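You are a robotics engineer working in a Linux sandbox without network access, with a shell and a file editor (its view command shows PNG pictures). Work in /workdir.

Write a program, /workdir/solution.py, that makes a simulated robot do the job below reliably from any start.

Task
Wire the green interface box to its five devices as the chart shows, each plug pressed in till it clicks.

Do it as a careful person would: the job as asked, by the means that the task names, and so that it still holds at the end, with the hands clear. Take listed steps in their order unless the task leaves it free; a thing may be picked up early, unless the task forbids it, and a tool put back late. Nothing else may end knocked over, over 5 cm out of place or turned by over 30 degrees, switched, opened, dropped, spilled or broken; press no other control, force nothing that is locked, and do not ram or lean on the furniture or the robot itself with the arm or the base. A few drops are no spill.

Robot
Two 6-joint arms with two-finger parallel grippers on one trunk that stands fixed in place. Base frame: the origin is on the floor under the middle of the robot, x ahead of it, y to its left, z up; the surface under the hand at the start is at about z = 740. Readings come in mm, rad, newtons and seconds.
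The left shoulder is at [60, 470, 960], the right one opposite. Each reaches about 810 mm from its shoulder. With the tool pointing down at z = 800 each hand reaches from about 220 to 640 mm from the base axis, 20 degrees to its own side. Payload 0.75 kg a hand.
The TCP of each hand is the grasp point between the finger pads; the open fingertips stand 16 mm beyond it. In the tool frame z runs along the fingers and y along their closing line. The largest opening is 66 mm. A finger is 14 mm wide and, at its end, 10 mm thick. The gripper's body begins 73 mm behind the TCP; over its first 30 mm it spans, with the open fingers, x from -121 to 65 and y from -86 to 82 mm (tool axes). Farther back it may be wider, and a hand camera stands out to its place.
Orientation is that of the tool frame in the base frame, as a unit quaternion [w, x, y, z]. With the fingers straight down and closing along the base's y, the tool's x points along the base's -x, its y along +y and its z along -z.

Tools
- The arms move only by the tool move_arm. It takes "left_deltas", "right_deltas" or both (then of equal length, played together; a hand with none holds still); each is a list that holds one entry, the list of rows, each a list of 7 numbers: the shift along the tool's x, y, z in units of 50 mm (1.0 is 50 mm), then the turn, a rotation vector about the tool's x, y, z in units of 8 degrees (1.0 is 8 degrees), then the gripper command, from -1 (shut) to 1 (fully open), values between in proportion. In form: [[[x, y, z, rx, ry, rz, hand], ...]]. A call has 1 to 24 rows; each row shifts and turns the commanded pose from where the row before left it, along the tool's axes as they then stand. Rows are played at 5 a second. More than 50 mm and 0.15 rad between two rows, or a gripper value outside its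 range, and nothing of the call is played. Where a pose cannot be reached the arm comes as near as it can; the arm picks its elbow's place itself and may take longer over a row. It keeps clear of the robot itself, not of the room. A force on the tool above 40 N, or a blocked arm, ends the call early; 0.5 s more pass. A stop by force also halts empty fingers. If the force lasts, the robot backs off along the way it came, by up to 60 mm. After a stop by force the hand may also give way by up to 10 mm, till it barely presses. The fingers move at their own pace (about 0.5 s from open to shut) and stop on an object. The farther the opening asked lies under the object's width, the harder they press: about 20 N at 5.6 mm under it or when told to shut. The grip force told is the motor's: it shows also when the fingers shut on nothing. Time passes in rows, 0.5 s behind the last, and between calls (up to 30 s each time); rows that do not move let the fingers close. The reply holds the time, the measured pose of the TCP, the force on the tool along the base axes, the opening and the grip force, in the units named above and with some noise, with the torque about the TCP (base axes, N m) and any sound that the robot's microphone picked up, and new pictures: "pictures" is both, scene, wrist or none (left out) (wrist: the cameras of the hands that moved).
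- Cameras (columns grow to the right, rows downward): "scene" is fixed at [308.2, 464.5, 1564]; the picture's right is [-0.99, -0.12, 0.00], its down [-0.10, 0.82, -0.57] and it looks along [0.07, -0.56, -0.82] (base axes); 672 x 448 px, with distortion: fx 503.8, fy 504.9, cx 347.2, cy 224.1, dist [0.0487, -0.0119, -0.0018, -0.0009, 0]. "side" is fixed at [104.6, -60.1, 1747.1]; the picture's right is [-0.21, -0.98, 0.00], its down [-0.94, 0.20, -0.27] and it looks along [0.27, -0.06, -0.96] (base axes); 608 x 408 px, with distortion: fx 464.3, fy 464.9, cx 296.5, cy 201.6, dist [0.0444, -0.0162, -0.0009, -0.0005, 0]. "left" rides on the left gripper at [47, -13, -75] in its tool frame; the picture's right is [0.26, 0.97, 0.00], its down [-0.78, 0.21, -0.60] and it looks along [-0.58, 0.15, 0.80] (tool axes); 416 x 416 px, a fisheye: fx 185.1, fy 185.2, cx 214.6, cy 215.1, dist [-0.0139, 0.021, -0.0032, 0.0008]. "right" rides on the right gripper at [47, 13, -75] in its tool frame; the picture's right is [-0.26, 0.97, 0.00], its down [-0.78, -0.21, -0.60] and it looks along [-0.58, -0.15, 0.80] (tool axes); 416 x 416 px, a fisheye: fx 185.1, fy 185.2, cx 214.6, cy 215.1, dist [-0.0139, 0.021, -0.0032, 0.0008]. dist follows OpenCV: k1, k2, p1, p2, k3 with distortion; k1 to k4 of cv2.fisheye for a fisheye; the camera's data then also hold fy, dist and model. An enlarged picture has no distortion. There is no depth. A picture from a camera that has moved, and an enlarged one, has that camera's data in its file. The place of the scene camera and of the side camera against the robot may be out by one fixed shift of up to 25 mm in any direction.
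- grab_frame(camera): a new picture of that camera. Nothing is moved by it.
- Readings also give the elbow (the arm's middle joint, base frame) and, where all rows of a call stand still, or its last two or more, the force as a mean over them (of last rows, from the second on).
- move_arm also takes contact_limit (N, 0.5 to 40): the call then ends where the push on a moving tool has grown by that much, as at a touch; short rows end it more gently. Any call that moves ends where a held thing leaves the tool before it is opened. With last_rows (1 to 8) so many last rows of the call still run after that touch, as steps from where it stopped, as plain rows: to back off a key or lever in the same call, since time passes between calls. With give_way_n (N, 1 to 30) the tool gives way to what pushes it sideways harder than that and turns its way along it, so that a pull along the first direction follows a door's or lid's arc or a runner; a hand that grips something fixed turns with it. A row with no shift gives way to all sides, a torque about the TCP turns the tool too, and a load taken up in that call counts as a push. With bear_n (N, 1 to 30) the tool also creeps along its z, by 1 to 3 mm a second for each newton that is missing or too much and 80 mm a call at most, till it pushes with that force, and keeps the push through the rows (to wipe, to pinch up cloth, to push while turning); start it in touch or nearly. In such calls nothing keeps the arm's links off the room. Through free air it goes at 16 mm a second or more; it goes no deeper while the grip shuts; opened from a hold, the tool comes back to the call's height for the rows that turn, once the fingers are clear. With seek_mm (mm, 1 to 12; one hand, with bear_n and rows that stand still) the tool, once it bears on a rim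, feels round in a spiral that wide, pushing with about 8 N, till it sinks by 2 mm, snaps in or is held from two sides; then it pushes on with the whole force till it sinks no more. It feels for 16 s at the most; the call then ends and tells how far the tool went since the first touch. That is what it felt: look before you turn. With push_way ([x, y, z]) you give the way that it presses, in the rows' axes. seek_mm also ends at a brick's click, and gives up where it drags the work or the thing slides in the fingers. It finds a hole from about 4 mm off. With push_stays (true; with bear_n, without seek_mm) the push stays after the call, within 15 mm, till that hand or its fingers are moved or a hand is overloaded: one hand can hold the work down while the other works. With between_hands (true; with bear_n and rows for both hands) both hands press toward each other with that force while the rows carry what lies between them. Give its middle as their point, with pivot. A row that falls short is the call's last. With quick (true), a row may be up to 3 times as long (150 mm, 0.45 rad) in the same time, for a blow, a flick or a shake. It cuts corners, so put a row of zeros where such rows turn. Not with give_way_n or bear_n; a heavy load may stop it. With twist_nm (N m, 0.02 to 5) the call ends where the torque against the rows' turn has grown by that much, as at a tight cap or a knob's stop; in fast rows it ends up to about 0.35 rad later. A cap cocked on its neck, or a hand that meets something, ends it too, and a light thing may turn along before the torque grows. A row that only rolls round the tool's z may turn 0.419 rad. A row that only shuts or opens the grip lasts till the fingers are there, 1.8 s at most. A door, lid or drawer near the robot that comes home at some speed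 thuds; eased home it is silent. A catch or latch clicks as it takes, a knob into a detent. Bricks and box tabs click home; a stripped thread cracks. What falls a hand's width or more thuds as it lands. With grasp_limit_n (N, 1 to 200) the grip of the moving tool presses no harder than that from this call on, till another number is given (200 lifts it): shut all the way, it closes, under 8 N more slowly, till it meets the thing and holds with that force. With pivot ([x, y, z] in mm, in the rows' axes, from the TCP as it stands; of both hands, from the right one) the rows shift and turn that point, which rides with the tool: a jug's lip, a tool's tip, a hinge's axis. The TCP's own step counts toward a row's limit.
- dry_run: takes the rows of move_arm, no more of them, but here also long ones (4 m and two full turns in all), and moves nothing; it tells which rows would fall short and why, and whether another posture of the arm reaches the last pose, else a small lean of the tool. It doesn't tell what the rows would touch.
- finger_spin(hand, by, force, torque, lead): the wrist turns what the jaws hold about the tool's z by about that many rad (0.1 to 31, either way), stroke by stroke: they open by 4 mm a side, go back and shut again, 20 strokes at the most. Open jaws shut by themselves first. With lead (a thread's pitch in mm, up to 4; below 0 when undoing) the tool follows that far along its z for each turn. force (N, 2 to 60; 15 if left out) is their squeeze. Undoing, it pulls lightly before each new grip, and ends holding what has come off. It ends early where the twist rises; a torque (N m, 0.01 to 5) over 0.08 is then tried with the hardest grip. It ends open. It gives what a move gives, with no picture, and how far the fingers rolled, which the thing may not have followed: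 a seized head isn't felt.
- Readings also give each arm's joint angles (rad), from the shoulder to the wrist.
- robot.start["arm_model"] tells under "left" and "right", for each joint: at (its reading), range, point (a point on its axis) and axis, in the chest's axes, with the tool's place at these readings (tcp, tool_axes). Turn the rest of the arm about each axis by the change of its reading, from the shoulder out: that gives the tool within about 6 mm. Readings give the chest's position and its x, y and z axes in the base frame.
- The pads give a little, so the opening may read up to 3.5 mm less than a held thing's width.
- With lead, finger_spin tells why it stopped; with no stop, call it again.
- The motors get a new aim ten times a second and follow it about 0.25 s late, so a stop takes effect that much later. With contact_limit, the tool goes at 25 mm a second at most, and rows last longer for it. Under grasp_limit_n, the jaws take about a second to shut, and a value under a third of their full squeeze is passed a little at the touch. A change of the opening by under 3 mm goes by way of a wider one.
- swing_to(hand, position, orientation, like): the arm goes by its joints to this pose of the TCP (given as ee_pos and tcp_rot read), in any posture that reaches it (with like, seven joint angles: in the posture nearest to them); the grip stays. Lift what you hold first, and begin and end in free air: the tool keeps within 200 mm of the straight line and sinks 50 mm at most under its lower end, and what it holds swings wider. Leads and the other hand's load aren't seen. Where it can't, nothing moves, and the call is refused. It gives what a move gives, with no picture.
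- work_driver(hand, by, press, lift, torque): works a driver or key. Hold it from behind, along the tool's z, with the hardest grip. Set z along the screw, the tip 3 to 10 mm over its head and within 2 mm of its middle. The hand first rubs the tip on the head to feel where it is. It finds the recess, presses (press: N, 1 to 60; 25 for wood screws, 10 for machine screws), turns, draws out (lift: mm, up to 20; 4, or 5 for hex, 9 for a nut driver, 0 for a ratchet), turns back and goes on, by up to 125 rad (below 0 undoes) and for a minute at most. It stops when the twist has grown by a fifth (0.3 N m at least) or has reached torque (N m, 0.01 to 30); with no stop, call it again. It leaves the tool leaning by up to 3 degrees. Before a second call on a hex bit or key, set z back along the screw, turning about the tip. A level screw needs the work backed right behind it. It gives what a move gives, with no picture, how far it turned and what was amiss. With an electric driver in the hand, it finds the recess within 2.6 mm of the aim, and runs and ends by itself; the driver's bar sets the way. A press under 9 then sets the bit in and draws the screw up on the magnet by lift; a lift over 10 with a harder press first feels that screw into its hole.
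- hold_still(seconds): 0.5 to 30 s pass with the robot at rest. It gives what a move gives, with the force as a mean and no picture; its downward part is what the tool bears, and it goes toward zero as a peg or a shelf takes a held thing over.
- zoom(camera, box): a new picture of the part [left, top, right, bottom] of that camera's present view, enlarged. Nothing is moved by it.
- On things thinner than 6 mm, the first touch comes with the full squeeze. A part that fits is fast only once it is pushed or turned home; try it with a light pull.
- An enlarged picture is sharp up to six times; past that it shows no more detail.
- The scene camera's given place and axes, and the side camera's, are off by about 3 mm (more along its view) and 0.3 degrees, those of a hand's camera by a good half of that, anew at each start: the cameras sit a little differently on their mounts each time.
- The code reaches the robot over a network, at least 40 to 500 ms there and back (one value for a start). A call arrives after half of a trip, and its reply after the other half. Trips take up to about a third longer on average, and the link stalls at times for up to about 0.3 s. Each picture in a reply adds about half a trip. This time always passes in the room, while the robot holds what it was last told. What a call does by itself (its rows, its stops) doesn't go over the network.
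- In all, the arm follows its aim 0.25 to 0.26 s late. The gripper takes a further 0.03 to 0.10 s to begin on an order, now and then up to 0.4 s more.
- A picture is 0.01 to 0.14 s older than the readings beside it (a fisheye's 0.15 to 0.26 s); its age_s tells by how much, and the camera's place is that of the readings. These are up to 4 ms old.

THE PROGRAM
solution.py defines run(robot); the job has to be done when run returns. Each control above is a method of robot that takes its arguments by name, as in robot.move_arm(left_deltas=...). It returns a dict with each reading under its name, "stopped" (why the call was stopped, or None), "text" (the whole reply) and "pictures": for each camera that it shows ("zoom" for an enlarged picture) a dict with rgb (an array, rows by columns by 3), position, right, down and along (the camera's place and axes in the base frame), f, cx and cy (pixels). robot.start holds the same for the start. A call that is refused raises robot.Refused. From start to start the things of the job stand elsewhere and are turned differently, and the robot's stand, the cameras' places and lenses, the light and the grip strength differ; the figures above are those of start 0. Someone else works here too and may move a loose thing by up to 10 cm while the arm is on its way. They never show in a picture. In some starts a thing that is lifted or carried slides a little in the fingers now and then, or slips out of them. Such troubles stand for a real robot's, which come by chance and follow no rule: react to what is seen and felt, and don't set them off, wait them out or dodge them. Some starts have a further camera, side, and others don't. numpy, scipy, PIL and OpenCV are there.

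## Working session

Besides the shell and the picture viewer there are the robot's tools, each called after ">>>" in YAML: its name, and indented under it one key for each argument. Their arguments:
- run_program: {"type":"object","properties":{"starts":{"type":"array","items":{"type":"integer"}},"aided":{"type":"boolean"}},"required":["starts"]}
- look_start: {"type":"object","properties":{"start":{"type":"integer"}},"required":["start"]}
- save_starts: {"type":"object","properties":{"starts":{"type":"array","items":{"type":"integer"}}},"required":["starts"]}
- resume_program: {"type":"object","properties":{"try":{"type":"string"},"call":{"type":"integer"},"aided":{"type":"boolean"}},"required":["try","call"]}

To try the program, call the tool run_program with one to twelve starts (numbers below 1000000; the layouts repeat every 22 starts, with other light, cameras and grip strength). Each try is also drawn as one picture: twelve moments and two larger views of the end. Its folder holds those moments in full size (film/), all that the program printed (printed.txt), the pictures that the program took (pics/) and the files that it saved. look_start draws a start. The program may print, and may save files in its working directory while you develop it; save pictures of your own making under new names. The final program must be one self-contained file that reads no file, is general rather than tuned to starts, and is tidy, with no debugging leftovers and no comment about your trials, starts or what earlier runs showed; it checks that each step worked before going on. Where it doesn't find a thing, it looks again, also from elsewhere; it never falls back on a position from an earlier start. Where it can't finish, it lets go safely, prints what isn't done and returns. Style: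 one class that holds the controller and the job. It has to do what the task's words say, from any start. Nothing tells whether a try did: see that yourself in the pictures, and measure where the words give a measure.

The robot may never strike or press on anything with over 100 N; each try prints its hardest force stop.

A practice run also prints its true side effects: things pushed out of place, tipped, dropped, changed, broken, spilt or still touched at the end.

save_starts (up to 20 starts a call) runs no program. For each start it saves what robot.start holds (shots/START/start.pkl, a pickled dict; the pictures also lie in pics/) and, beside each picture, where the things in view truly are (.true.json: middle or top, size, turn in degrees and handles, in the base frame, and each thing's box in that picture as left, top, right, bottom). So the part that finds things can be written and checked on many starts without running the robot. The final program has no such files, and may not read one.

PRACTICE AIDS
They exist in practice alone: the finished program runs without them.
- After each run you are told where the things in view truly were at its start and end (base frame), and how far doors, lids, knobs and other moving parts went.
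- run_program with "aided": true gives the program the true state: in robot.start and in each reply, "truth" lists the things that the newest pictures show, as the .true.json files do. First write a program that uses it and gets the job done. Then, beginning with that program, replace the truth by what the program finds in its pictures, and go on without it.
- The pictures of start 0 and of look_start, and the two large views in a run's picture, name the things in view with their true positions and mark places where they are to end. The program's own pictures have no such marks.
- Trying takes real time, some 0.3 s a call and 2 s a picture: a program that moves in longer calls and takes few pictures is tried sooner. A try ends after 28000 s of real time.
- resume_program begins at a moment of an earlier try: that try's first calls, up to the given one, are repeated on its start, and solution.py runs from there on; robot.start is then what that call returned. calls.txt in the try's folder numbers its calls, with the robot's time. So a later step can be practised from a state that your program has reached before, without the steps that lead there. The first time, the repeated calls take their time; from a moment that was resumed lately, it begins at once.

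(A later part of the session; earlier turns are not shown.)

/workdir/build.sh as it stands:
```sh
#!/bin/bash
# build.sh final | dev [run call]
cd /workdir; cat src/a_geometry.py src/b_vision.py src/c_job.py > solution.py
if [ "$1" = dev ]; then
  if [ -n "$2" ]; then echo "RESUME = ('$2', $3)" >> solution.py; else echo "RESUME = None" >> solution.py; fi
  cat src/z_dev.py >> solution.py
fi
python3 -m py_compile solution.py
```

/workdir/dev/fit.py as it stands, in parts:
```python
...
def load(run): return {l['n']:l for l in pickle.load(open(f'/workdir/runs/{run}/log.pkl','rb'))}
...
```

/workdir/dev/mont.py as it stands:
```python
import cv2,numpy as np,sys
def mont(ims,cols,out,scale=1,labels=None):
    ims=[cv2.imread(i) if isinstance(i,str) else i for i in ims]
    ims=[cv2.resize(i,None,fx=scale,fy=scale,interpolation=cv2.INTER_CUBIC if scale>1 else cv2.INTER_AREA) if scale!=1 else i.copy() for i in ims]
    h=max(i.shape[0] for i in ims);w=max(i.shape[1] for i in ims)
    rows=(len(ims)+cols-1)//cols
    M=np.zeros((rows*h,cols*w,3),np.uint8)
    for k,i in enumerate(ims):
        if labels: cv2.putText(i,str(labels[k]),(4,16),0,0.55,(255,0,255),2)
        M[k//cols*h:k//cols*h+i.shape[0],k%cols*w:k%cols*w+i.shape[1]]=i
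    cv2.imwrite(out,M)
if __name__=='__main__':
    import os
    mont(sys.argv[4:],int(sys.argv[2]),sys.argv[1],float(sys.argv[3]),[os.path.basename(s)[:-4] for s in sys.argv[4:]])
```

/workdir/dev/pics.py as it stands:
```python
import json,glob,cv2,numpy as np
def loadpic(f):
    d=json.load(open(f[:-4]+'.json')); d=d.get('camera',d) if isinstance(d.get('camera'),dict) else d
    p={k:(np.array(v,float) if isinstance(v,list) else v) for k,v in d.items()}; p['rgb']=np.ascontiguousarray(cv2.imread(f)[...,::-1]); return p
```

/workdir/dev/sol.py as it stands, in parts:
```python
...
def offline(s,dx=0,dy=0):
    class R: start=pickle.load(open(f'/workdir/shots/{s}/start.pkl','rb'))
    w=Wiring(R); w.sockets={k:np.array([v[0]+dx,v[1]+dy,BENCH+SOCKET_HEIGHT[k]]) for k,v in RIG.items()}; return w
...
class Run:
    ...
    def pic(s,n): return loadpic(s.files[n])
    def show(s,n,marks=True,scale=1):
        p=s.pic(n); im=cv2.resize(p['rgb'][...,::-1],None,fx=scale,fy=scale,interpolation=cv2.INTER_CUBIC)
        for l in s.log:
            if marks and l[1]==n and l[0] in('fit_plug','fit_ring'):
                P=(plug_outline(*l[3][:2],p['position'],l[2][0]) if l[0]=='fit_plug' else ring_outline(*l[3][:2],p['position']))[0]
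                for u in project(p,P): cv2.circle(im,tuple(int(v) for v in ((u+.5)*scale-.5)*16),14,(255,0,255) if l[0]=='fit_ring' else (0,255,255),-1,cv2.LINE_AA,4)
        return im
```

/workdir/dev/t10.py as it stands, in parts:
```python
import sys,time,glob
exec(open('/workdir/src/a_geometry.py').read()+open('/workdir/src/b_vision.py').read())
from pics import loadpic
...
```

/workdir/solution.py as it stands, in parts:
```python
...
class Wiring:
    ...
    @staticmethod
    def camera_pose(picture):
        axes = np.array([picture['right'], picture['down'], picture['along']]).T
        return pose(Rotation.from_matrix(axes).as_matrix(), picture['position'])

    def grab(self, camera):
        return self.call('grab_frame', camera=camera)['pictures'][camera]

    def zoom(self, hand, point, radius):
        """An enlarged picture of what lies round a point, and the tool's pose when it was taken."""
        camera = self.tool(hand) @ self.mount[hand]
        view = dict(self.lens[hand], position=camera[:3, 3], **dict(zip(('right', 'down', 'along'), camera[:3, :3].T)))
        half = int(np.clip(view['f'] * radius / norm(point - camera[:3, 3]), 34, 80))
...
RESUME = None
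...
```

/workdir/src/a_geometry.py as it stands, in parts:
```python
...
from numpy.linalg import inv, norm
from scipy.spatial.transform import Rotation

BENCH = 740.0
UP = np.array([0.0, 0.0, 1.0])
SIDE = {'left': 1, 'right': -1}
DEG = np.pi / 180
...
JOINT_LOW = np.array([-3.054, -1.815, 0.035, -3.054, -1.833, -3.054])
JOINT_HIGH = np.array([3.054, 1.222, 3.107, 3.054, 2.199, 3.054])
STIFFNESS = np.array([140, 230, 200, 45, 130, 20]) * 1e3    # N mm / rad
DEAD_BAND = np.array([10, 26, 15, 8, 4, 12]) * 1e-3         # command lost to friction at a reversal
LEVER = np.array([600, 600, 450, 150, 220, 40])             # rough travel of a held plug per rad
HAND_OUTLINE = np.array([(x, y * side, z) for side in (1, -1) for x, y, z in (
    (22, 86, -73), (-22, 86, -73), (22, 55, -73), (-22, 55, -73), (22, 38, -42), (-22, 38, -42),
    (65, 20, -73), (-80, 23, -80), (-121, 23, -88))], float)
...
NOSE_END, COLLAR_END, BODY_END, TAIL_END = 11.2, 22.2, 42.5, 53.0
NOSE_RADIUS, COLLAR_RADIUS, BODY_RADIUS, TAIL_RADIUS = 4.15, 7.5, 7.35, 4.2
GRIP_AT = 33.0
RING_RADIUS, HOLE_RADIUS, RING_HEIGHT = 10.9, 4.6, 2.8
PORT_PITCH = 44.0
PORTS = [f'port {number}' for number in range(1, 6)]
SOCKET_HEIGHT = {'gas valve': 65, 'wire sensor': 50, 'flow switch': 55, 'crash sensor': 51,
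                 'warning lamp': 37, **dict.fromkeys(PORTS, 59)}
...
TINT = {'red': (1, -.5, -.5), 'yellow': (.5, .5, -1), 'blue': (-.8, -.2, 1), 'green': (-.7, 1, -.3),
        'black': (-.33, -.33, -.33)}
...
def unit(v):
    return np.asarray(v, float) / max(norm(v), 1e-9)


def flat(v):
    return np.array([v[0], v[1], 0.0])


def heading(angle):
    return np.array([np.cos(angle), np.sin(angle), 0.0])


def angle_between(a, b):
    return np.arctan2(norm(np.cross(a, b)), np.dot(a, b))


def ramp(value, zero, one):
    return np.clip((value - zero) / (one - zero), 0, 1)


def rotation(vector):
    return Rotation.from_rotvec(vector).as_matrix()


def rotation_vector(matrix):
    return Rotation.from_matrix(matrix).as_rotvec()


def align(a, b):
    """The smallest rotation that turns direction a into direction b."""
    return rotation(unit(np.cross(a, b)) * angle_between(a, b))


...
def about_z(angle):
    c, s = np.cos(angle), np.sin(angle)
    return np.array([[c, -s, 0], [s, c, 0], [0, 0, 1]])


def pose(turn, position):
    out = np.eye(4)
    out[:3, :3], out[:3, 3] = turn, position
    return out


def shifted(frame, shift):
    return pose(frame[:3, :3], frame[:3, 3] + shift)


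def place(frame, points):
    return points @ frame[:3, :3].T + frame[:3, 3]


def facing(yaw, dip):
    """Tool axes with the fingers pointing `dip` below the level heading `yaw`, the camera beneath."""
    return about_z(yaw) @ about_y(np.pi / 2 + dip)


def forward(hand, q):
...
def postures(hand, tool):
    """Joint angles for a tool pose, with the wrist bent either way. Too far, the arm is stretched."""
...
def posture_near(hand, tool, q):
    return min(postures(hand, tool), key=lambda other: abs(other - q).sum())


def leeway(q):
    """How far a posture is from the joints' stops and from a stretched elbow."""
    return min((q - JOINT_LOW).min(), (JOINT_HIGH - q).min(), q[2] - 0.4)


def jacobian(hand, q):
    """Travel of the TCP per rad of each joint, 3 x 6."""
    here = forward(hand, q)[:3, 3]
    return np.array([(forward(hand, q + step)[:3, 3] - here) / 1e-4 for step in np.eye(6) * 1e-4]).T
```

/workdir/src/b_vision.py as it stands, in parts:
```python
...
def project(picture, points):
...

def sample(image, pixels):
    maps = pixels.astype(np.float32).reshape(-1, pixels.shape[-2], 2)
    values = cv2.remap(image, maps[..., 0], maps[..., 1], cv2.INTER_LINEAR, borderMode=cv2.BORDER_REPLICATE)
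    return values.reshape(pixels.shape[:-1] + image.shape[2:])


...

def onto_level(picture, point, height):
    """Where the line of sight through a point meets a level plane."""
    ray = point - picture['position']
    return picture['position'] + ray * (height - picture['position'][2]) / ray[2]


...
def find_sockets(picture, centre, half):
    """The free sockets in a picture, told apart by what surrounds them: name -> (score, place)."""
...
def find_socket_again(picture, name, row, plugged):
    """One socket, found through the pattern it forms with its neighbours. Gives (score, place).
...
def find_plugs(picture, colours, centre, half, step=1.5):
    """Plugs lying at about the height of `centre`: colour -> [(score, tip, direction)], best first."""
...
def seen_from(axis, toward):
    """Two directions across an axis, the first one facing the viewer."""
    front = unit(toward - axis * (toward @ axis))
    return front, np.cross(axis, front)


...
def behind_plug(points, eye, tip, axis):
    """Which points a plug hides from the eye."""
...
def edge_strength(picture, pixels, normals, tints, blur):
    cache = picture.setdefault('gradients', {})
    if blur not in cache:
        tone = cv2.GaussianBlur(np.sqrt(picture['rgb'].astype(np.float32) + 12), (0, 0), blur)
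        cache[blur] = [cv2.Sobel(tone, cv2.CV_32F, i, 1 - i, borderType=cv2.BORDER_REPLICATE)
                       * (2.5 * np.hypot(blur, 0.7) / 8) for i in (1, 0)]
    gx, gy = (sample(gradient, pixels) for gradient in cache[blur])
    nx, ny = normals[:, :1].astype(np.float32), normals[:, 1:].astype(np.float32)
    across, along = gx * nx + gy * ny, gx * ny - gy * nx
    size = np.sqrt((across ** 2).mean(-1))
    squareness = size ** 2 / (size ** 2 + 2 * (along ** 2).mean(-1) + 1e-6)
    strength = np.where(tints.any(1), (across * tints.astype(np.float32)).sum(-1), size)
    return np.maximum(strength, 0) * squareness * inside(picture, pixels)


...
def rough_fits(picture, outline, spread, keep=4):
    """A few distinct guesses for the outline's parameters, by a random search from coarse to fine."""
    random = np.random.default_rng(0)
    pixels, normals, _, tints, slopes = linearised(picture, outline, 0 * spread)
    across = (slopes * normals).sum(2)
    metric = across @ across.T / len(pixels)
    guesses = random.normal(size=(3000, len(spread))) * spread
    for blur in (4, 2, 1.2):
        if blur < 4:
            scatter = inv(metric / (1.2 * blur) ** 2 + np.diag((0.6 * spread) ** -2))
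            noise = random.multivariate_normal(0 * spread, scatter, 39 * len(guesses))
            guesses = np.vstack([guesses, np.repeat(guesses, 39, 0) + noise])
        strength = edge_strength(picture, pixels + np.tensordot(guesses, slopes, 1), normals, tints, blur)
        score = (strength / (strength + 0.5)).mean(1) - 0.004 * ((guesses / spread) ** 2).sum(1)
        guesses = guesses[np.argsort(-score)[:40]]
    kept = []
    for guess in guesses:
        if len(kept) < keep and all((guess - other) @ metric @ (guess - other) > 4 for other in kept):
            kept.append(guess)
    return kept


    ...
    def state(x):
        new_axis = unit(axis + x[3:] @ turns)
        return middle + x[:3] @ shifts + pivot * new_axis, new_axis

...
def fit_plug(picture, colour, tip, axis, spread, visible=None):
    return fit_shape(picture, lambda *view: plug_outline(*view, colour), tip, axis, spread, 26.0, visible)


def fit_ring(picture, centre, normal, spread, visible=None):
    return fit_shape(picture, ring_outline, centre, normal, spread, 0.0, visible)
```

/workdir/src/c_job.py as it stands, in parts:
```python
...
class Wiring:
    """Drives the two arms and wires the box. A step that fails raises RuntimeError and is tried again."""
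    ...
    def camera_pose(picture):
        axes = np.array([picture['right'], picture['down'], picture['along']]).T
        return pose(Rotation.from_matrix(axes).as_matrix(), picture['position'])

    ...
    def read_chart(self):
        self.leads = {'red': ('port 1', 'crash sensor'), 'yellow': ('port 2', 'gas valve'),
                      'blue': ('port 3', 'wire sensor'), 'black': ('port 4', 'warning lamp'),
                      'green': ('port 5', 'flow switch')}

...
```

```bash
cd /workdir/dev; cat > t16.py <<'E'
from sol import *
from scipy.optimize import least_squares
np.set_printoptions(precision=1,suppress=True,linewidth=220,formatter={'float':lambda v:f'{v:5.1f}'})
s=6; w=offline(s); w.read_chart(); r=Run('015')
th=[t for f in glob.glob(f'/workdir/shots/{s}/pics/*.true.json') for t in json.load(open(f))['things'] if t['name'].endswith('plug')]
moves=[l for l in r.log if l[0]=='move']
def hq(n):
    p=r.pic(n); C=Wiring.camera_pose(p); best=None
    for l in moves:
        h=l[2]; d=norm((C@inv(w.mount[h]))[:3,3]-l[3][h+'_ee_pos'])
        if best is None or d<best[0]: best=d,h,np.delete(l[3][h+'_joint angles'],2)
    _,h,q=best; return p,h,posture_near(h,C@inv(w.mount[h]),q)
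obs={h:[] for h in SIDE}; rings={h:[] for h in SIDE}
for l in r.log:
    if l[0]=='find_sockets':
        p,h,q=hq(l[1]); obs[h]+=[(q,p['position'],v[1],w.sockets[k]) for k,v in l[3].items()]
    if l[0]=='find_plugs' and l[1] in(3,4):
        p,h,q=hq(l[1])
        for c,pl in l[3].items():
            for a in pl:
                m=a[1]-26.5*a[2]; t=min((np.array(t['centre']) for t in th if t['name'].startswith(c)),key=lambda t:norm(t-m))
                if a[0]>.5: obs[h].append((q,p['position'],m,t))
    if l[0]=='fit_ring':
        p,h,q=hq(l[1]); rings[h].append((l[1],q,l[3][0],l[3][1]))
for h in SIDE:
    D=lambda q,x:forward(h,q+x*DEG)@inv(forward(h,q))
    def res(x): return np.r_[np.ravel([(unit(D(q,x)[:3,:3]@(m-e))-unit(t-place(D(q,x),e)))*300/2 for q,e,m,t in obs[h]]),x/[.7,.7,.7,3,3,3]]
    f=least_squares(res,np.zeros(6),loss='soft_l1'); print(h,len(obs[h]),f.x,'rms',np.sqrt((f.fun[:-6]**2).mean())*2)
    for n,q,P,N in rings[h][:4]+rings[h][-12:-8]:
        d=D(q,f.x); t=min(w.sockets.values(),key=lambda t:norm(t-P)); print('  ',n,'raw',P-t,N[:2]/DEG,'cal',place(d,P)-t,(d[:3,:3]@N)[:2]/DEG)
E
python3 t16.py
```

```text
left 8 [  0.1   0.1  -0.3  -2.7   2.2  -1.0] rms 0.7142864749625454
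   61 raw [-15.7 -11.0  -5.6] [  0.9   4.1] cal [ -8.6   0.8   1.0] [ -0.5   0.4]
   62 raw [-19.2  -3.4  -9.9] [  1.7   3.2] cal [-10.2   1.4  -1.3] [ -0.7   0.2]
   63 raw [-19.1   1.1 -12.4] [  2.1   2.8] cal [-10.9   1.9  -3.3] [ -0.5   0.1]
   64 raw [-19.6   2.0 -12.2] [  1.3   3.2] cal [-11.7   1.9  -3.1] [ -1.2   0.6]
   105 raw [-15.5  -0.9  -6.9] [  3.6   3.4] cal [ -8.2   3.6   0.3] [  0.6   0.5]
   106 raw [-16.3   1.6 -10.1] [  3.9   3.1] cal [ -9.1   5.7  -2.8] [  1.0   0.3]
   107 raw [-15.3  -0.1  -6.6] [  3.5   3.3] cal [ -8.3   3.7   0.7] [  0.6   0.5]
   108 raw [-15.3  -0.4  -6.3] [  3.6   3.5] cal [ -7.9   4.2   1.0] [  0.7   0.7]
right 15 [  1.1  -0.2   0.2  -2.6   0.0  -4.1] rms 0.8605819313560853
   11 raw [ -0.8  -3.9  -4.4] [  2.1  -4.6] cal [ -2.2  -0.1   1.2] [ -0.3  -0.2]
   12 raw [  2.3  -7.9  -4.6] [  2.2  -4.8] cal [ -1.7  -1.6   0.3] [ -0.5  -0.1]
   13 raw [  3.8 -11.2  -5.6] [  4.0  -4.8] cal [ -1.5  -3.0  -1.0] [  1.5  -0.0]
   14 raw [  4.1 -10.5  -4.0] [  3.9  -5.0] cal [ -1.6  -2.1   0.3] [  1.4  -0.2]
   42 raw [  3.6 -11.9  -3.9] [  3.6  -5.0] cal [ -2.7  -2.6   0.3] [  1.1  -0.2]
   43 raw [  3.7 -12.3  -3.8] [  3.9  -4.9] cal [ -2.7  -2.8   0.5] [  1.3  -0.1]
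   44 raw [  3.8 -12.3  -3.8] [  3.9  -4.9] cal [ -2.7  -2.8   0.4] [  1.4  -0.1]
   45 raw [  4.0 -12.8  -4.0] [  3.9  -5.0] cal [ -2.5  -3.0   0.2] [  1.4  -0.1]
```

```bash
cd /workdir; grep -E "^(11[0-9]|12[0-6]|20[0-9]|21[01]|27[0-9]|28[01]) (move|swin)" runs/015_start6/dev.txt | cut -c1-90
```

```text
110 move r p [550.3, -46.7, 838.9] F [-1, -2, 4] w 14.0 
112 move r p [550.2, -46.3, 834.6] F [-6, -6, 8] w 14.0 
114 move r p [550.1, -45.5, 833.0] F [-8, -9, 10] w 13.6 
116 move r p [550.3, -45.3, 832.6] F [-5, -4, 10] w 13.6 
117 move r p [550.9, -45.6, 832.0] F [-1, -2, 11] w 13.7 
118 move r p [550.9, -45.5, 831.7] F [-2, -5, 10] w 13.7 
119 move r p [550.8, -45.5, 831.2] F [2, 0, 11] w 13.7 
120 move r p [550.5, -45.8, 830.4] F [5, 3, 8] w 13.7 
121 move r p [549.3, -46.4, 826.4] F [9, 6, 11] w 13.7  heard: snap
123 move r p [549.0, -46.3, 826.5] F [3, 5, -1] w 13.5 
124 move r p [548.9, -46.3, 826.3] F [4, 5, -1] w 26.7 
125 move r p [523.3, -56.1, 837.7] F [8, 8, -6] w 26.7 
126 move r p [475.2, -70.9, 905.1] F [7, 8, -5] w 26.7 
200 move l p [519.0, 253.0, 823.6] F [-7, 4, 6] w 13.9 
202 move l p [519.9, 253.2, 822.5] F [-1, 1, 5] w 13.9 
204 move l p [519.6, 253.0, 822.1] F [0, 0, 7] w 13.9 
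205 move l p [519.0, 252.8, 820.2] F [-1, 2, 7] w 13.9 
206 move l p [518.5, 252.7, 819.5] F [0, 2, 8] w 13.9 
207 move l p [518.4, 252.4, 818.6] F [-1, 2, 9] w 13.9 
208 move l p [518.6, 252.4, 817.5] F [-1, 1, 14] w 13.9 
209 move l p [518.5, 252.4, 813.7] F [-1, 2, 11] w 13.9  heard: snap
211 move l p [518.5, 252.6, 814.2] F [-8, 5, 4] w 13.9 
271 move l p [536.0, 58.9, 831.4] F [-3, 4, 7] w 13.8 
273 move l p [535.7, 58.8, 830.7] F [-1, 2, 8] w 13.8 
274 move l p [535.5, 59.1, 829.1] F [3, -3, 8] w 13.8 
275 move l p [535.8, 58.7, 827.6] F [0, -1, 11] w 13.8 
276 move l p [535.7, 58.7, 827.4] F [3, -4, 10] w 13.8 
277 move l p [535.3, 58.8, 826.7] F [4, -4, 12] w 13.8 
278 move l p [535.5, 58.8, 826.2] F [6, -7, 13] w 13.8 
279 move l p [534.0, 59.1, 822.3] F [5, -3, 13] w 13.6  heard: snap
281 move l p [533.9, 59.6, 823.3] F [4, -3, -4] w 13.8 
```

```bash
cd /workdir; cp -r src src_v1; python3 - <<'E'
import re
s=open('src/a_geometry.py').read()
s=s.replace("from scipy.spatial.transform import Rotation","from scipy.optimize import least_squares\nfrom scipy.spatial.transform import Rotation")
s=s.replace("LEVER = np.array","ZERO_ERROR = np.array([0.8, 0.6, 0.6, 3, 2.5, 3.5]) * DEG   # how far a joint's reading may be out\nLEVER = np.array")
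s=s.replace('''def leeway(q):
    """How far a posture is from the joints' stops and from a stretched elbow."""
    return min((q - JOINT_LOW).min(), (JOINT_HIGH - q).min(), q[2] - 0.4)


''','')
s=s.replace('''def heading(angle):''','''def across(v, axis):
    """The part of a vector that is square to an axis."""
    return v - axis * (v @ axis)


def heading(angle):''')
open('src/a_geometry.py','w').write(s)
s=open('src/b_vision.py').read()
s=s.replace("front = unit(toward - axis * (toward @ axis))","front = unit(across(toward, axis))")
s=s.replace("across, along = gx * nx","normal, along = gx * nx").replace("size = np.sqrt((across ** 2).mean(-1))","size = np.sqrt((normal ** 2).mean(-1))").replace("(across * tints.astype","(normal * tints.astype")
s=s.replace("    across = (slopes * normals).sum(2)\n    metric = across @ across.T / len(pixels)","    outward = (slopes * normals).sum(2)\n    metric = outward @ outward.T / len(pixels)")
s=s.replace('''def sample(image, pixels):''','''def camera_pose(picture):
    axes = np.array([picture['right'], picture['down'], picture['along']]).T
    return pose(Rotation.from_matrix(axes).as_matrix(), picture['position'])


def taken_from(picture, camera):
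    """The same picture with its camera at another pose."""
    return dict(picture, right=camera[:3, 0], down=camera[:3, 1], along=camera[:3, 2], position=camera[:3, 3])


def sample(image, pixels):''')
s=s.replace('''def onto_level(picture, point, height):
    """Where the line of sight through a point meets a level plane."""
    ray = point - picture['position']
    return picture['position'] + ray * (height - picture['position'][2]) / ray[2]''','''def onto_level(eye, point, height):
    """Where the line of sight through a point meets a level plane."""
    return eye + (point - eye) * (height - eye[2]) / (point[2] - eye[2])''')
s=s.replace("onto_level(picture, ","onto_level(picture['position'], ")
open('src/b_vision.py','w').write(s)
E
cat > src/c_job.py <<'E'
# ---------------------------------------------------------------- the controller and the job

class Wiring:
    """Drives the two arms and wires the box. A step that fails raises RuntimeError and is tried again."""

    def __init__(self, robot):
        self.robot = robot
        self.state = robot.start
        self.aim = {hand: self.read_pose(hand) for hand in SIDE}
        self.opening = dict.fromkeys(SIDE, 66.0)
        self.lens = {hand: robot.start['pictures'][hand] for hand in SIDE}
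        self.mount = {hand: inv(self.read_pose(hand)) @ camera_pose(self.lens[hand]) for hand in SIDE}
        self.zero = {hand: np.zeros(6) for hand in SIDE}        # true joint angles less their readings
        self.way = {hand: np.ones(6) for hand in SIDE}          # each joint's last direction
        self.lag = {hand: np.zeros(6) for hand in SIDE}         # and how far it then trailed its command
        self.bias = {hand: [] for hand in SIDE}                 # how far off its hole an entered nose seemed
        self.hand = None        # the hand at work; the other one is parked
        self.sockets = {}       # name -> place
        self.leads = {}         # colour -> (port, device)
        self.loose = {}         # colour -> [(score, tip, direction)] as last seen
        self.last_seen = {}     # colour -> where to begin looking for its free plug
        self.plugged = {}       # socket name -> colour
        self.setbacks = {}      # colour -> failed steps
        self.front = 0.0        # x up to which the bench is known to reach toward the robot
        self.held = None        # (tip, axis) of the plug in the working hand, in tool axes
        self.clicked = False

    # ------------------------------------------------------------ readings and pictures

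    def call(self, control, **arguments):
        try:
            reply = getattr(self.robot, control)(**arguments)
        except self.robot.Refused as refusal:
            raise RuntimeError(f'{control} was refused: {refusal}') from refusal
        if 'left_ee_pos' in reply:
            self.state = reply
        self.clicked |= any(sound in line for line in reply['text'].splitlines() if 'heard' in line
                            for sound in ('snap', 'click'))
        return reply

    def read_pose(self, hand):
        w, x, y, z = self.state[f'{hand}_tcp_rot']
        return pose(Rotation.from_quat([x, y, z, w]).as_matrix(), self.state[f'{hand}_ee_pos'])

    def joints(self, hand, read=None):
        """The true joint angles that go with a pose as the robot reads it, by default the present one."""
        read = self.read_pose(hand) if read is None else read
        return posture_near(hand, read, np.delete(self.state[f'{hand}_joint angles'], 2)) + self.zero[hand]

    def tool(self):
        return forward(self.hand, self.joints(self.hand))

    def width(self):
        return self.state[f'{self.hand}_gripper_width']

    def take(self, control, **arguments):
        """A picture from the working hand, with the joint angles at which it was taken."""
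        hand = self.hand
        picture, = self.call(control, camera=hand, **arguments)['pictures'].values()
        q = self.joints(hand, camera_pose(picture) @ inv(self.mount[hand]))
        return dict(taken_from(picture, forward(hand, q) @ self.mount[hand]), hand=hand, joints=q)

    def zoom(self, point, radius):
        """An enlarged picture of what lies round a point."""
        view = taken_from(self.lens[self.hand], self.tool() @ self.mount[self.hand])
        half = int(np.clip(view['f'] * radius / norm(point - view['position']), 34, 80))
        size = np.array(view['rgb'].shape[1::-1])
        column, row = np.clip(project(view, point), half, size - 1 - half).astype(int).tolist()
        return self.take('zoom', box=[column - half, row - half, column + half, row + half])

    # ------------------------------------------------------------ moving

    def leeway(self, hand, q):
        """How far a posture is from the joints' stops and from a stretched elbow."""
        q = q - self.zero[hand]
        return min((q - JOINT_LOW).min(), (JOINT_HIGH - q).min(), q[2] - 0.4)

    def move(self, control, **arguments):
        stopped = self.call(control, **arguments)['stopped']
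        if stopped:
            self.aim[self.hand] = self.read_pose(self.hand)
            raise RuntimeError(f'the {self.hand} arm was stopped: {stopped}')

    def play(self, commands, rest=0):
        """Lead the working arm's command through the given postures, a row each."""
        hand, rows = self.hand, []
        grip = float(self.opening[hand] / 33 - 1)
        for q in commands:
            goal = forward(hand, q - self.zero[hand])
            step = inv(self.aim[hand]) @ goal
            turn = rotation_vector(step[:3, :3])
            count = int(max(norm(step[:3, 3]) / 45, norm(turn) / 0.14)) + 1
            for i in range(count):
                shift = rotation(turn * i / count).T @ step[:3, 3] / count
                rows.append([*(shift / 50).tolist(), *(turn / count / (8 * DEG)).tolist(), grip])
            self.aim[hand] = goal
        rows += [[0, 0, 0, 0, 0, 0, grip]] * rest
        for first in range(0, len(rows), 24):
            self.move('move_arm', **{f'{hand}_deltas': [rows[first:first + 24]]})

    def fingers(self, opening):
        self.opening[self.hand] = opening
        self.play([], rest=3)

    def command(self):
        return self.joints(self.hand, self.aim[self.hand])

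    def note_lag(self, before):
        hand, q = self.hand, self.joints(self.hand)
        moved = abs(q - before) * LEVER > 0.6
        self.way[hand] = np.where(moved, np.sign(q - before), self.way[hand])
        self.lag[hand] = np.where(moved, self.command() - q, self.lag[hand])

    def use(self, hand):
        """Make this the working hand, with the other one parked."""
        if hand != self.hand:
            self.hand = next(name for name in SIDE if name != hand)
            self.park()
            self.hand = hand

    def park(self):
        self.swing(self.view_posture([270, 440 * SIDE[self.hand], 1070], 30))

    def swing(self, q):
        """Go through free air to a posture."""
        before, read = self.joints(self.hand), q - self.zero[self.hand]
        goal = forward(self.hand, read)
        x, y, z, w = Rotation.from_matrix(goal[:3, :3]).as_quat().tolist()
        self.move('swing_to', hand=self.hand, position=goal[:3, 3].tolist(), orientation=[w, x, y, z],
                  like=np.insert(read, 2, 0).tolist())
        self.aim[self.hand] = goal
        self.note_lag(before)

    def carry(self, end):
        """Swing in stages, so that the wrist takes the planned way round."""
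        start = self.joints(self.hand)
        count = int(abs(end - start).max() / 0.9) + 1
        for share in np.arange(1, count + 1) / count:
            self.swing(start + (end - start) * share)

    def steer(self, goal, pace=15.0, touching=False):
        """Bring the tool to a pose, leading each joint by what its friction swallows."""
        hand, q, here = self.hand, self.joints(self.hand), self.tool()
        step, lag = posture_near(hand, goal, q) - q, self.command() - q
        reverses = np.sign(step) != self.way[hand]
        want = np.sign(step) * (abs(step) * LEVER > np.where(reverses, 0.6, 0.15))
        needed = self.lag[hand] + reverses * want * DEAD_BAND
        lead = lag + 0.85 * want * np.maximum(want * (needed - lag), 0)
        turn, shift = rotation_vector(here[:3, :3].T @ goal[:3, :3]), goal[:3, 3] - here[:3, 3]
        count = int(max(norm(shift) / pace, norm(turn) / 0.08)) + 1
        path = [q]
        for share in np.arange(1, count + 1) / count:
            path.append(posture_near(hand, pose(here[:3, :3] @ rotation(turn * share), here[:3, 3] + share * shift), path[-1]))
        self.play([posture + lead for posture in path[1:]])
        if not touching:
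            self.note_lag(q)

    def relax(self):
        """Take back whatever the arm presses with."""
        hand = self.hand
        self.play([self.joints(hand) + self.lag[hand] - 0.5 * self.way[hand] * DEAD_BAND])

    def view_posture(self, eye, ahead):
        """The posture with the camera at `eye` and the bench `ahead` of it clear of the fingers."""
        hand = self.hand
        axes = facing(0, np.arctan2(eye[2] - BENCH - 30, ahead) + 3 * DEG) @ about_z(15 * DEG * SIDE[hand])
        tool = pose(axes, eye - axes @ self.mount[hand][:3, 3])
        return max(postures(hand, tool), key=lambda q: min(self.leeway(hand, q), 0.2) - 0.02 * abs(q[3]))

    # ------------------------------------------------------------ looking about

    def look(self, x, y, ahead):
        self.use('left' if y > 0 else 'right')
        self.swing(self.view_posture([x, y, 1035], ahead))
        return self.take('grab_frame')

    @staticmethod
    def sockets_in(picture):
        return find_sockets(picture, np.array([530, picture['position'][1], BENCH + 55]), (120, 330))

    @staticmethod
    def plugs_in(picture, colours):
        return find_plugs(picture, colours, np.array([370, picture['position'][1], BENCH + BODY_RADIUS]), (210, 300))

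    def calibrate(self, pictures):
        """Find the joints' zero errors that make all pictures agree on where things lie."""
        marks = []
        for picture in pictures:
            marks.append({name: point for name, (_, point) in self.sockets_in(picture).items()})
            for colour, plugs in self.plugs_in(picture, list(TINT)).items():
                marks[-1].update({(colour, direction[1] > 0): tip - GRIP_AT * direction
                                  for score, tip, direction in plugs[::-1] if score > 0.55})

        def cameras(x):
            zero = dict(zip(SIDE, x.reshape(2, 6) * ZERO_ERROR))
            return [forward(p['hand'], p['joints'] + zero[p['hand']]) @ self.mount[p['hand']] for p in pictures]

        def misfit(x):
            spots = {}
            for picture, camera, seen in zip(pictures, cameras(x), marks):
                change = camera @ inv(camera_pose(picture))
                for name, point in seen.items():
                    spots.setdefault(name, []).append(onto_level(camera[:3, 3], place(change, point), point[2])[:2])
            gaps = [(a - b) / 3 for group in spots.values() for i, a in enumerate(group) for b in group[:i]]
            return np.concatenate([x, *gaps])

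        x = np.zeros(12)
        for loss in ('soft_l1', 'cauchy'):
            x = least_squares(misfit, x, loss=loss).x
        self.zero = dict(zip(SIDE, x.reshape(2, 6) * ZERO_ERROR))
        return [taken_from(picture, camera) for picture, camera in zip(pictures, cameras(x))]

    def survey(self):
        """Look over the bench with both hands and note the sockets and the plugs."""
        views = ((350, 60, 190), (370, 270, 170), (310, 290, 40), (300, 110, 60))
        pictures = self.calibrate([self.look(x, y * side, ahead) for side in (1, -1) for x, y, ahead in views])
        for picture in pictures:
            self.note_plugs(picture, list(TINT))
        self.front = min([plug[1][0] for plugs in self.loose.values() for plug in plugs] + [330])
        merits, more = {}, [(400, 380), (330, 170), (330, -170), (400, -400), (410, -80)]
        while pictures or (more and len(self.sockets) < len(SOCKET_HEIGHT)):
            picture = pictures.pop() if pictures else self.look(*more.pop(), 150)
            found = self.sockets_in(picture)
            for name, (score, point) in found.items():
                middle = found['port 3'][1] if name in PORTS else point
                merit = (0.5 if name in PORTS else min(score, 0.5)) - norm(middle - picture['position']) / 1000
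                if merit > merits.get(name, -9):
                    merits[name], self.sockets[name] = merit, point

    def read_chart(self):
        self.leads = {'red': ('port 1', 'crash sensor'), 'yellow': ('port 2', 'gas valve'),
                      'blue': ('port 3', 'wire sensor'), 'black': ('port 4', 'warning lamp'),
                      'green': ('port 5', 'flow switch')}

    def free_ends(self, colour):
        return [name for name in self.leads[colour] if name not in self.plugged]

    def row_x(self):
        return np.median([point[0] for point in self.sockets.values()])

    def note_plugs(self, picture, colours, least=0.45):
        """Update the loose plugs from a picture of the bench."""
        eye = picture['position']
        for colour, plugs in self.plugs_in(picture, colours).items():
            seated = [self.sockets[name] + 25 * UP for name in self.plugged if self.plugged[name] == colour]
            fresh = [(score - norm(tip - eye) / 2000, tip, direction) for score, tip, direction in plugs if score > least
                     and all(angle_between(tip - 30 * direction - eye, point - eye) > 5 * DEG for point in seated)]
            merged = []
            for plug in sorted(fresh + self.loose.get(colour, []), key=lambda plug: -plug[0]):
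                if all(norm(plug[1] - other[1]) > 80 for other in merged):
                    merged.append(plug)
            self.loose[colour] = merged[:2 - len(seated)]

    def search(self, colour):
        """Look from one place after another till the free plugs of a lead are known."""
        near = self.last_seen.get(colour, 0.0)
        spots = [np.clip(abs(near), 90, 430) * np.sign(near or 1), *sorted((280, -280, 90, -90, 430, -430), key=lambda y: abs(y - near))]
        for least, back, ahead in ((0.45, 235, 40), (0.3, 160, 70)):
            for y in spots:
                if len(self.loose[colour]) >= len(self.free_ends(colour)):
                    return
                self.note_plugs(self.look(self.row_x() - back, y, ahead), [colour], least)
            if self.loose[colour]:
                return
        raise RuntimeError(f'no {colour} plug is in sight')

    # ------------------------------------------------------------ planning

    def clearance(self, tool):
        """The least gap between the gripper's body and the bench or the things on it."""
        posts = []
        for name, point in self.sockets.items():
            posts.append((point[0] - 11, point[1], 44, point[2]) if name in PORTS else (*point[:2], 28, point[2]))
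            if name == 'warning lamp':
                posts.append((point[0] + 40, point[1], 22, point[2] + 50))
            if name in self.plugged:
                posts.append((*point[:2], 8, point[2] + 90))
        posts, points = np.array(posts), place(tool, HAND_OUTLINE)
        beside = norm(points[:, None, :2] - posts[:, :2], axis=2) - posts[:, 2]
        return min(np.maximum(beside, points[:, None, 2] - posts[:, 3]).min(), points[:, 2].min() - BENCH)

    @staticmethod
    def grasp_pose(tip, direction, tilt, lean=0.0):
        """The fingers astride a lying plug, slanted toward its tip, their ends level with its underside."""
        axes = facing(np.arctan2(-direction[1], -direction[0]), np.pi / 2 + tilt)
        axes = rotation(lean * unit(flat(direction))) @ axes
        return pose(axes, tip - GRIP_AT * direction - 10.5 * axes[:, 2])

    def reachable(self, hand, tools):
        """For each way of bending the wrist: the postures at these poses, their leeway and least bend."""
        for q in postures(hand, tools[0]):
            stages = [posture_near(hand, tool, q) for tool in tools]
            yield stages, min(self.leeway(hand, stage) for stage in stages), min(s[4] * np.sign(q[4]) for s in stages)

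    def grasps(self, hand, tip, direction, tilts):
        """Ways to take a plug, best first: (cost, tilt, lean, posture above it)."""
        out = []
        for tilt in np.array(tilts) * DEG:
            for lean in (0, 8 * DEG, -8 * DEG):
                tool = self.grasp_pose(tip, direction, tilt, lean)
                gap = self.clearance(tool)
                for stages, room, bend in self.reachable(hand, (tool, shifted(tool, 110 * UP), shifted(tool, -110 * tool[:3, 2]))):
                    if room > 0.03 and bend > 0.12 and gap > 4:
                        cost = (4 * abs(lean) + 3 * abs(tilt - 27 * DEG) + 2 * ramp(gap, 20, 0)
                                + ramp(room, 0.2, 0) + ramp(bend, 0.4, 0.1))
                        out.append((cost, tilt, lean, stages[-1]))
        return sorted(out, key=lambda way: way[0])

    @staticmethod
    def over_socket(point, normal, yaw, held, height):
        """The tool's pose with the held plug's tip `height` over a socket and its axis in line."""
        tip, axis = held
        axes = facing(yaw, np.arctan2(axis[2], axis[0]))
        axes = align(axes @ axis, -normal) @ axes
        return pose(axes, point + height * normal - axes @ tip)

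    def approaches(self, hand, name, held):
        """Ways to come at a socket, best first: (cost, yaw, posture that shows it past the held plug)."""
        out, point = [], self.sockets[name]
        for yaw in np.arange(-40, 41, 8) * DEG:
            tool = self.over_socket(point, UP, yaw, held, -NOSE_END)
            gap, view = self.clearance(tool), pose(facing(yaw, 42 * DEG), point + 112 * UP - 30 * heading(yaw))
            for stages, room, bend in self.reachable(hand, (tool, shifted(tool, 60 * UP), shifted(tool, -70 * tool[:3, 2]), view)):
                if room > 0.1 and bend > 0.2 and gap > 0:
                    cost = 2 * yaw ** 2 + 2 * ramp(gap, 25, 0) + ramp(room, 0.4, 0.1) + 2 * ramp(bend, 0.55, 0.2)
                    out.append((cost, yaw, stages[-1]))
        return sorted(out, key=lambda way: way[0])

    def carry_cost(self, hand, start, end):
        """A long turn twists the lead; a low path sweeps over things."""
        path = [forward(hand, start + (end - start) * share) for share in np.linspace(0, 1, 7)]
        turn = sum(norm(rotation_vector(a[:3, :3].T @ b[:3, :3])) for a, b in zip(path, path[1:]))
        return 0.8 * turn + 0.1 * abs(end - start).sum() + 3 * ramp(min(map(self.clearance, path)), 30, 0)

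    def plan(self, tip, direction, name):
        """The best way to take a plug straight to a socket: (cost, hand, grasp). No way costs 15."""
        options = [(15, None, None)]
        for hand in SIDE:
            grasps = self.grasps(hand, tip, direction, (27, 21))[:4]
            options += [(grasp[0] + approach[0] + self.carry_cost(hand, grasp[-1], approach[-1]), hand, grasp)
                        for approach in (self.approaches(hand, name, USUAL_HOLD)[:5] if grasps else []) for grasp in grasps]
        return min(options, key=lambda option: option[0])

    def choose_end(self, colour):
        """Which of a lead's plugs goes into which socket next, so that the other end is left well placed."""
        options, ends, plugs = [], self.free_ends(colour), self.loose[colour]
        for plug in plugs:
            for name in ends:
                total = self.plan(*plug[1:], name)[0] + norm(plug[1] - self.sockets[name]) / 150 + 0.5 * (name not in PORTS)
                for other, last in zip([p for p in plugs if p is not plug], [n for n in ends if n != name]):
                    away = flat(other[1] - self.sockets[name])
                    drag = max(norm(away) - 420, 0)
                    total += (self.plan(other[1] - drag * unit(away), unit(unit(away) + 0.3 * other[2]), last)[0]
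                              + norm(other[1] - self.sockets[last]) / 150 + drag / 60)
                options.append((total, plug, name))
        return min(options, key=lambda option: option[0])[1:]

    def resting_place(self, colour, name, hand, start, held):
        """Where a hand can lay a plug so that it can be taken to its socket: (cost, posture above, pose)."""
        anchor = next((self.sockets[end] for end in self.leads[colour] if end in self.plugged), None)
        if anchor is None:
            anchor = next((plug[1] for plug in self.loose[colour]), np.array([self.row_x(), 0, 0]))
        others = [tip - GRIP_AT * direction for plugs in self.loose.values() for _, tip, direction in plugs]
        here, spots = forward(hand, start)[:3, 3], []
        for x in np.arange(self.front, self.row_x() - 120, 30):
            for y in np.arange(-420, 421, 40):
                spot = np.array([x, y, BENCH + BODY_RADIUS])
                crowding = sum(ramp(norm(spot - other), 90, 40) for other in others)
                spots.append((abs(norm(flat(spot - anchor)) - 350) / 25 + 3 * crowding + norm(spot - here) / 200, spot))
        options = [(99, None, None)]
        for cost, spot in sorted(spots, key=lambda spot: spot[0])[:24]:
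            direction = unit(flat(spot - anchor))
            tip = spot + GRIP_AT * direction
            axes = self.grasp_pose(tip, direction, np.clip(np.arctan2(held[1][2], held[1][0]), -0.3, 0.55))[:3, :3]
            tool = pose(axes, tip - axes @ held[0])
            for stages, room, bend in self.reachable(hand, (tool, shifted(tool, -70 * axes[:, 2]), shifted(tool, 90 * UP))):
                if room > 0.03 and bend > 0.12 and self.clearance(tool) > 4:
                    options.append((cost + self.carry_cost(hand, start, stages[-1]) + self.plan(tip, direction, name)[0],
                                    stages[-1], tool))
        return min(options, key=lambda option: option[0])

    # ------------------------------------------------------------ taking a plug and laying it down

    def pick(self, hand, colour, plug, grasp):
        _, tilt, lean, above = grasp
        _, tip, direction = plug
        self.use(hand)
        self.swing(above)
        self.fingers(24)
        near = find_plugs(self.take('grab_frame'), [colour], tip - GRIP_AT * direction, (130, 130), 1.2)[colour]
        near = [other for other in near if other[0] > 0.25 and norm(other[1] - tip) < 40 and other[2] @ direction > 0.9]
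        if not near:
            raise RuntimeError(f'the {colour} plug is no longer where it was seen')
        _, tip, direction = near[0]
        spread = (2.5, 10, 5, 4)
        for back in (55, 20, None):
            tip, direction, quality = fit_plug(self.zoom(tip - 24 * direction, 40), colour, tip, direction, spread)
            if quality < 0.25:
                raise RuntimeError(f'the {colour} plug is not seen clearly')
            goal, spread = self.grasp_pose(tip, direction, tilt, lean), (2, 4, 3, 2)
            if back:
                self.steer(shifted(goal, -back * goal[:3, 2]))
        self.steer(shifted(goal, -6 * goal[:3, 2]), pace=6)
        self.steer(shifted(goal, -1.5 * UP), pace=2.5, touching=True)
        tool = self.tool()
        self.fingers(0)
        self.held = place(inv(tool), tip) * [1, 0, 1], unit(tool[:3, :3].T @ direction * [1, 0, 1])
        self.steer(shifted(self.tool(), 40 * UP), pace=10)
        self.inspect(colour, (2.5, 3, 5, 2))
        self.steer(shifted(self.tool(), 70 * UP), pace=20)

    def gripping(self):
        return self.opening[self.hand] == 0 and 10 < self.width() < 17

    def inspect(self, colour, spread):
        self.measure_held(self.zoom(place(self.tool(), self.held[0] - 20 * self.held[1]), 34), colour, spread)

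    def measure_held(self, picture, colour, spread, visible=None):
        """Measure the plug in the fingers, searching wider if it has slid."""
        if not self.gripping():
            raise RuntimeError(f'the {colour} plug is not in the fingers')
        tool, fits = forward(self.hand, picture['joints']), []
        for trial in (spread, (5, 4, 10, 2.5)):
            fits.append(fit_plug(picture, colour, place(tool, self.held[0]), tool[:3, :3] @ self.held[1], trial, visible))
            if fits[-1][2] > 0.45:
                break
        tip, axis, quality = max(fits, key=lambda fit: fit[2])
        if quality < 0.25:
            raise RuntimeError(f'the {colour} plug is not seen in the fingers')
        self.held = place(inv(tool), tip), tool[:3, :3].T @ axis

    def lay_down(self, colour, name):
        _, above, tool = self.resting_place(colour, name, self.hand, self.joints(self.hand), self.held)
        if above is None:
            raise RuntimeError(f'there is no place to lay the {colour} plug')
        self.carry(above)
        self.steer(shifted(tool, 12 * UP))
        self.steer(shifted(tool, -1.5 * UP), pace=3, touching=True)
        self.last_seen[colour] = tool[1, 3]
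        self.let_go()

    def let_go(self):
        self.held = None
        self.fingers(27)
        tool = self.tool()
        self.steer(shifted(tool, -30 * tool[:3, 2]), pace=8)
        self.steer(shifted(tool, -90 * tool[:3, 2] + 30 * UP), pace=20)

    # ------------------------------------------------------------ plugging it in

    def locate(self, name):
        """The socket's place and axis as the working hand sees them."""
        row = {other: self.sockets[other] for other in (PORTS if name in PORTS else [name])}
        score, point = find_socket_again(self.take('grab_frame'), name, row, self.plugged)
        if score < 0.12:
            raise RuntimeError(f'{name} is not seen')
        point, normal, quality = fit_ring(self.zoom(point, 25), point, UP, (2, 6, 1.5, 1.5))
        if quality < 0.25:
            raise RuntimeError(f'{name} is not seen clearly')
        return point, normal

    def gauge(self, colour, point, normal, slack=1.0):
        """Measure plug and socket in one picture. Gives the socket's place and axis."""
        top, bottom = place(self.tool(), self.held[0] - 45 * self.held[1]), point - 10 * normal
        picture = self.zoom((top + bottom) / 2, 0.5 * norm(top - bottom) + 2)
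        self.measure_held(picture, colour, (1.5, 1.5, 2.5, 1), lambda points: (points - point) @ normal > 0.5)
        tool = forward(self.hand, picture['joints'])
        tip, axis = place(tool, self.held[0]), tool[:3, :3] @ self.held[1]
        found, turned, quality = fit_ring(picture, point, normal, (slack, 1.5 * slack, 1.0, 1.0),
                                          lambda points: ~behind_plug(points, picture['position'], tip, axis))
        return (found, unit(turned + normal)) if quality > 0.25 else (point, normal)

    def tip_offset(self, point, normal, back=0.0):
        """The held plug, `back` from its tip, against the socket: (offset from its axis, height)."""
        offset = place(self.tool(), self.held[0] - back * self.held[1]) - point
        bias = np.sum(self.bias[self.hand], 0) / (len(self.bias[self.hand]) + 0.3)
        return across(offset, normal) - bias, offset @ normal

    def check_hold(self, colour):
        tip, axis = self.held
        if not (14 * DEG < np.arctan2(axis[2], axis[0]) < 50 * DEG and 23 < (tip - [0, 0, 10.5]) @ axis < 45):
            raise RuntimeError(f'the {colour} plug sits badly in the fingers')

    def insert(self, colour, name):
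        self.check_hold(colour)
        ways, start = self.approaches(self.hand, name, self.held), self.joints(self.hand)
        if not ways:
            raise RuntimeError(f'{name} cannot be reached with the plug held so')
        _, yaw, posture = min(ways, key=lambda way: way[0] + self.carry_cost(self.hand, start, way[2]))
        self.carry(posture)
        self.last_seen[colour] = self.sockets[name][1]
        point, normal = self.locate(name)
        self.steer(self.over_socket(point, normal, yaw, self.held, 30))
        point, normal = self.gauge(colour, point, normal, 2.5)
        for ahead in (0, 1.2, -1.2, 0, 2.2, -2.2):
            self.check_hold(colour)
            self.steer(self.over_socket(point, normal, yaw, self.held, 12), pace=8)
            point, normal = self.lower(colour, *self.gauge(colour, point, normal, 1.5), ahead * heading(yaw))
            if self.press(colour, point, normal, ahead * heading(yaw)):
                self.plugged[name] = colour
                self.let_go()
                return
            self.steer(shifted(self.tool(), (16 - self.tip_offset(point, normal)[1]) * normal), pace=6)
            point, normal = self.gauge(colour, point, normal, 1.5)
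        raise RuntimeError(f'the {colour} plug does not go into {name}')

    def lower(self, colour, point, normal, trial):
        """Bring the nose down to the mouth of the hole, centring it step by step."""
        for step in range(6):
            offset, height = self.tip_offset(point, normal)
            miss = norm(offset - trial)
            if height < 1.8 or (height < 6 and miss < 0.7 + 0.15 * step):
                break
            drop = max(0.6 * (height - 3), 0.7)
            self.steer(shifted(self.tool(), trial - offset - drop * normal), pace=3)
            point, normal = self.gauge(colour, point, normal)
        offset, height = self.tip_offset(point, normal)
        self.steer(shifted(self.tool(), trial - offset - (height + 2) * normal), pace=2, touching=True)
        return point, normal

    def press(self, colour, point, normal, trial):
        """Press along the socket's axis, a few newtons at a time. Tells whether the plug clicked home."""
        travel = jacobian(self.hand, self.joints(self.hand))
        compliance = travel @ (travel / STIFFNESS).T
        self.clicked = False
        for step in range(14):
            offset, _ = self.tip_offset(point, normal, min(11 * step, GRIP_AT))
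            force = -2.2 * normal - 0.7 * np.linalg.solve(compliance, offset - trial)
            self.play([self.command() + travel.T @ force / STIFFNESS])
            if self.clicked:
                break
            if step in (2, 4):
                point, normal = self.gauge(colour, point, normal)
                offset = place(self.tool(), self.held[0]) - point
                if offset @ normal < -1.2:
                    trial = across(offset, normal) - self.tip_offset(point, normal)[0] + self.tip_offset(point, normal)[0] * 0
                    trial = self.tip_offset(point, normal)[0]
                elif step == 4 or offset @ normal > 0.2:
                    break
        point, normal = self.gauge(colour, point, normal)
        offset = place(self.tool(), self.held[0]) - point
        seated = self.clicked and offset @ normal < -7 and norm(across(offset, normal)) < 4
        if seated:
            self.bias[self.hand].append(0.8 * across(offset, normal))
        self.relax()
        return seated

    # ------------------------------------------------------------ the job

    def connect(self, colour):
        """Put the next free plug of a lead into its socket, or lay it where that can be done."""
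        self.search(colour)
        plug, name = self.choose_end(colour)
        _, hand, grasp = self.plan(*plug[1:], name)
        self.loose[colour] = [other for other in self.loose[colour] if other is not plug]
        self.last_seen[colour] = plug[1][1]
        if hand is None:
            ways = [(grasp[0] + self.resting_place(colour, name, hand, grasp[-1], USUAL_HOLD)[0], hand, grasp)
                    for hand in SIDE for grasp in self.grasps(hand, *plug[1:], (27, 18, 9, 0, -9))[:1]]
            if not ways:
                raise RuntimeError(f'no hand can take the {colour} plug')
            _, hand, grasp = min(ways, key=lambda way: way[0])
            self.pick(hand, colour, plug, grasp)
            raise RuntimeError(f'the {colour} plug has to be laid elsewhere first')
        self.pick(hand, colour, plug, grasp)
        self.insert(colour, name)
        self.last_seen[colour] = next((other[1][1] for other in self.loose[colour]), 0.0)
        self.loose[colour] = []

    def recover(self, colour):
        """After a setback: lay down what the hand holds and get it clear."""
        self.relax()
        if self.held is not None and self.gripping():
            self.steer(shifted(self.tool(), max(BENCH + 150 - self.tool()[2, 3], 0) * UP), pace=10)
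            self.lay_down(colour, self.free_ends(colour)[-1])
        elif self.tool()[2, 3] < BENCH + 180:
            self.let_go()
        self.held = None

    def next_lead(self):
        """A lead that is half plugged, else the one nearest the sockets; one that gives trouble waits."""
        def rank(colour):
            nearest = max([plug[1][0] for plug in self.loose[colour]] + [0])
            return -(self.setbacks[colour] // 4), -len(self.free_ends(colour)), nearest

        return max((colour for colour in self.leads if self.free_ends(colour) and self.setbacks[colour] < 12),
                   key=rank, default=None)

    def prepare(self):
        self.survey()
        self.read_chart()
        self.setbacks = dict.fromkeys(self.leads, 0)

    def wire(self):
        while colour := self.next_lead():
            try:
                self.connect(colour)
            except RuntimeError:
                self.setbacks[colour] += 1
                self.recover(colour)
                self.loose[colour] = []
        self.park()


def run(robot):
    job = Wiring(robot)
    job.prepare()
    job.wire()
E
python3 - <<'E'
s=open('/workdir/src/c_job.py').read()
s=s.replace("                    trial = across(offset, normal) - self.tip_offset(point, normal)[0] + self.tip_offset(point, normal)[0] * 0\n","")
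open('/workdir/src/c_job.py','w').write(s)
s=open('/workdir/src/a_geometry.py').read()
s=s.replace("GRIP_AT = 33.0\n","GRIP_AT = 33.0\nUSUAL_HOLD = np.array([29.5, 0, 26.0]), np.array([np.cos(27 * DEG), 0, np.sin(27 * DEG)])   # tip and axis, tool frame\n")
open('/workdir/src/a_geometry.py','w').write(s)
E
cat > src/z_dev.py <<'E'


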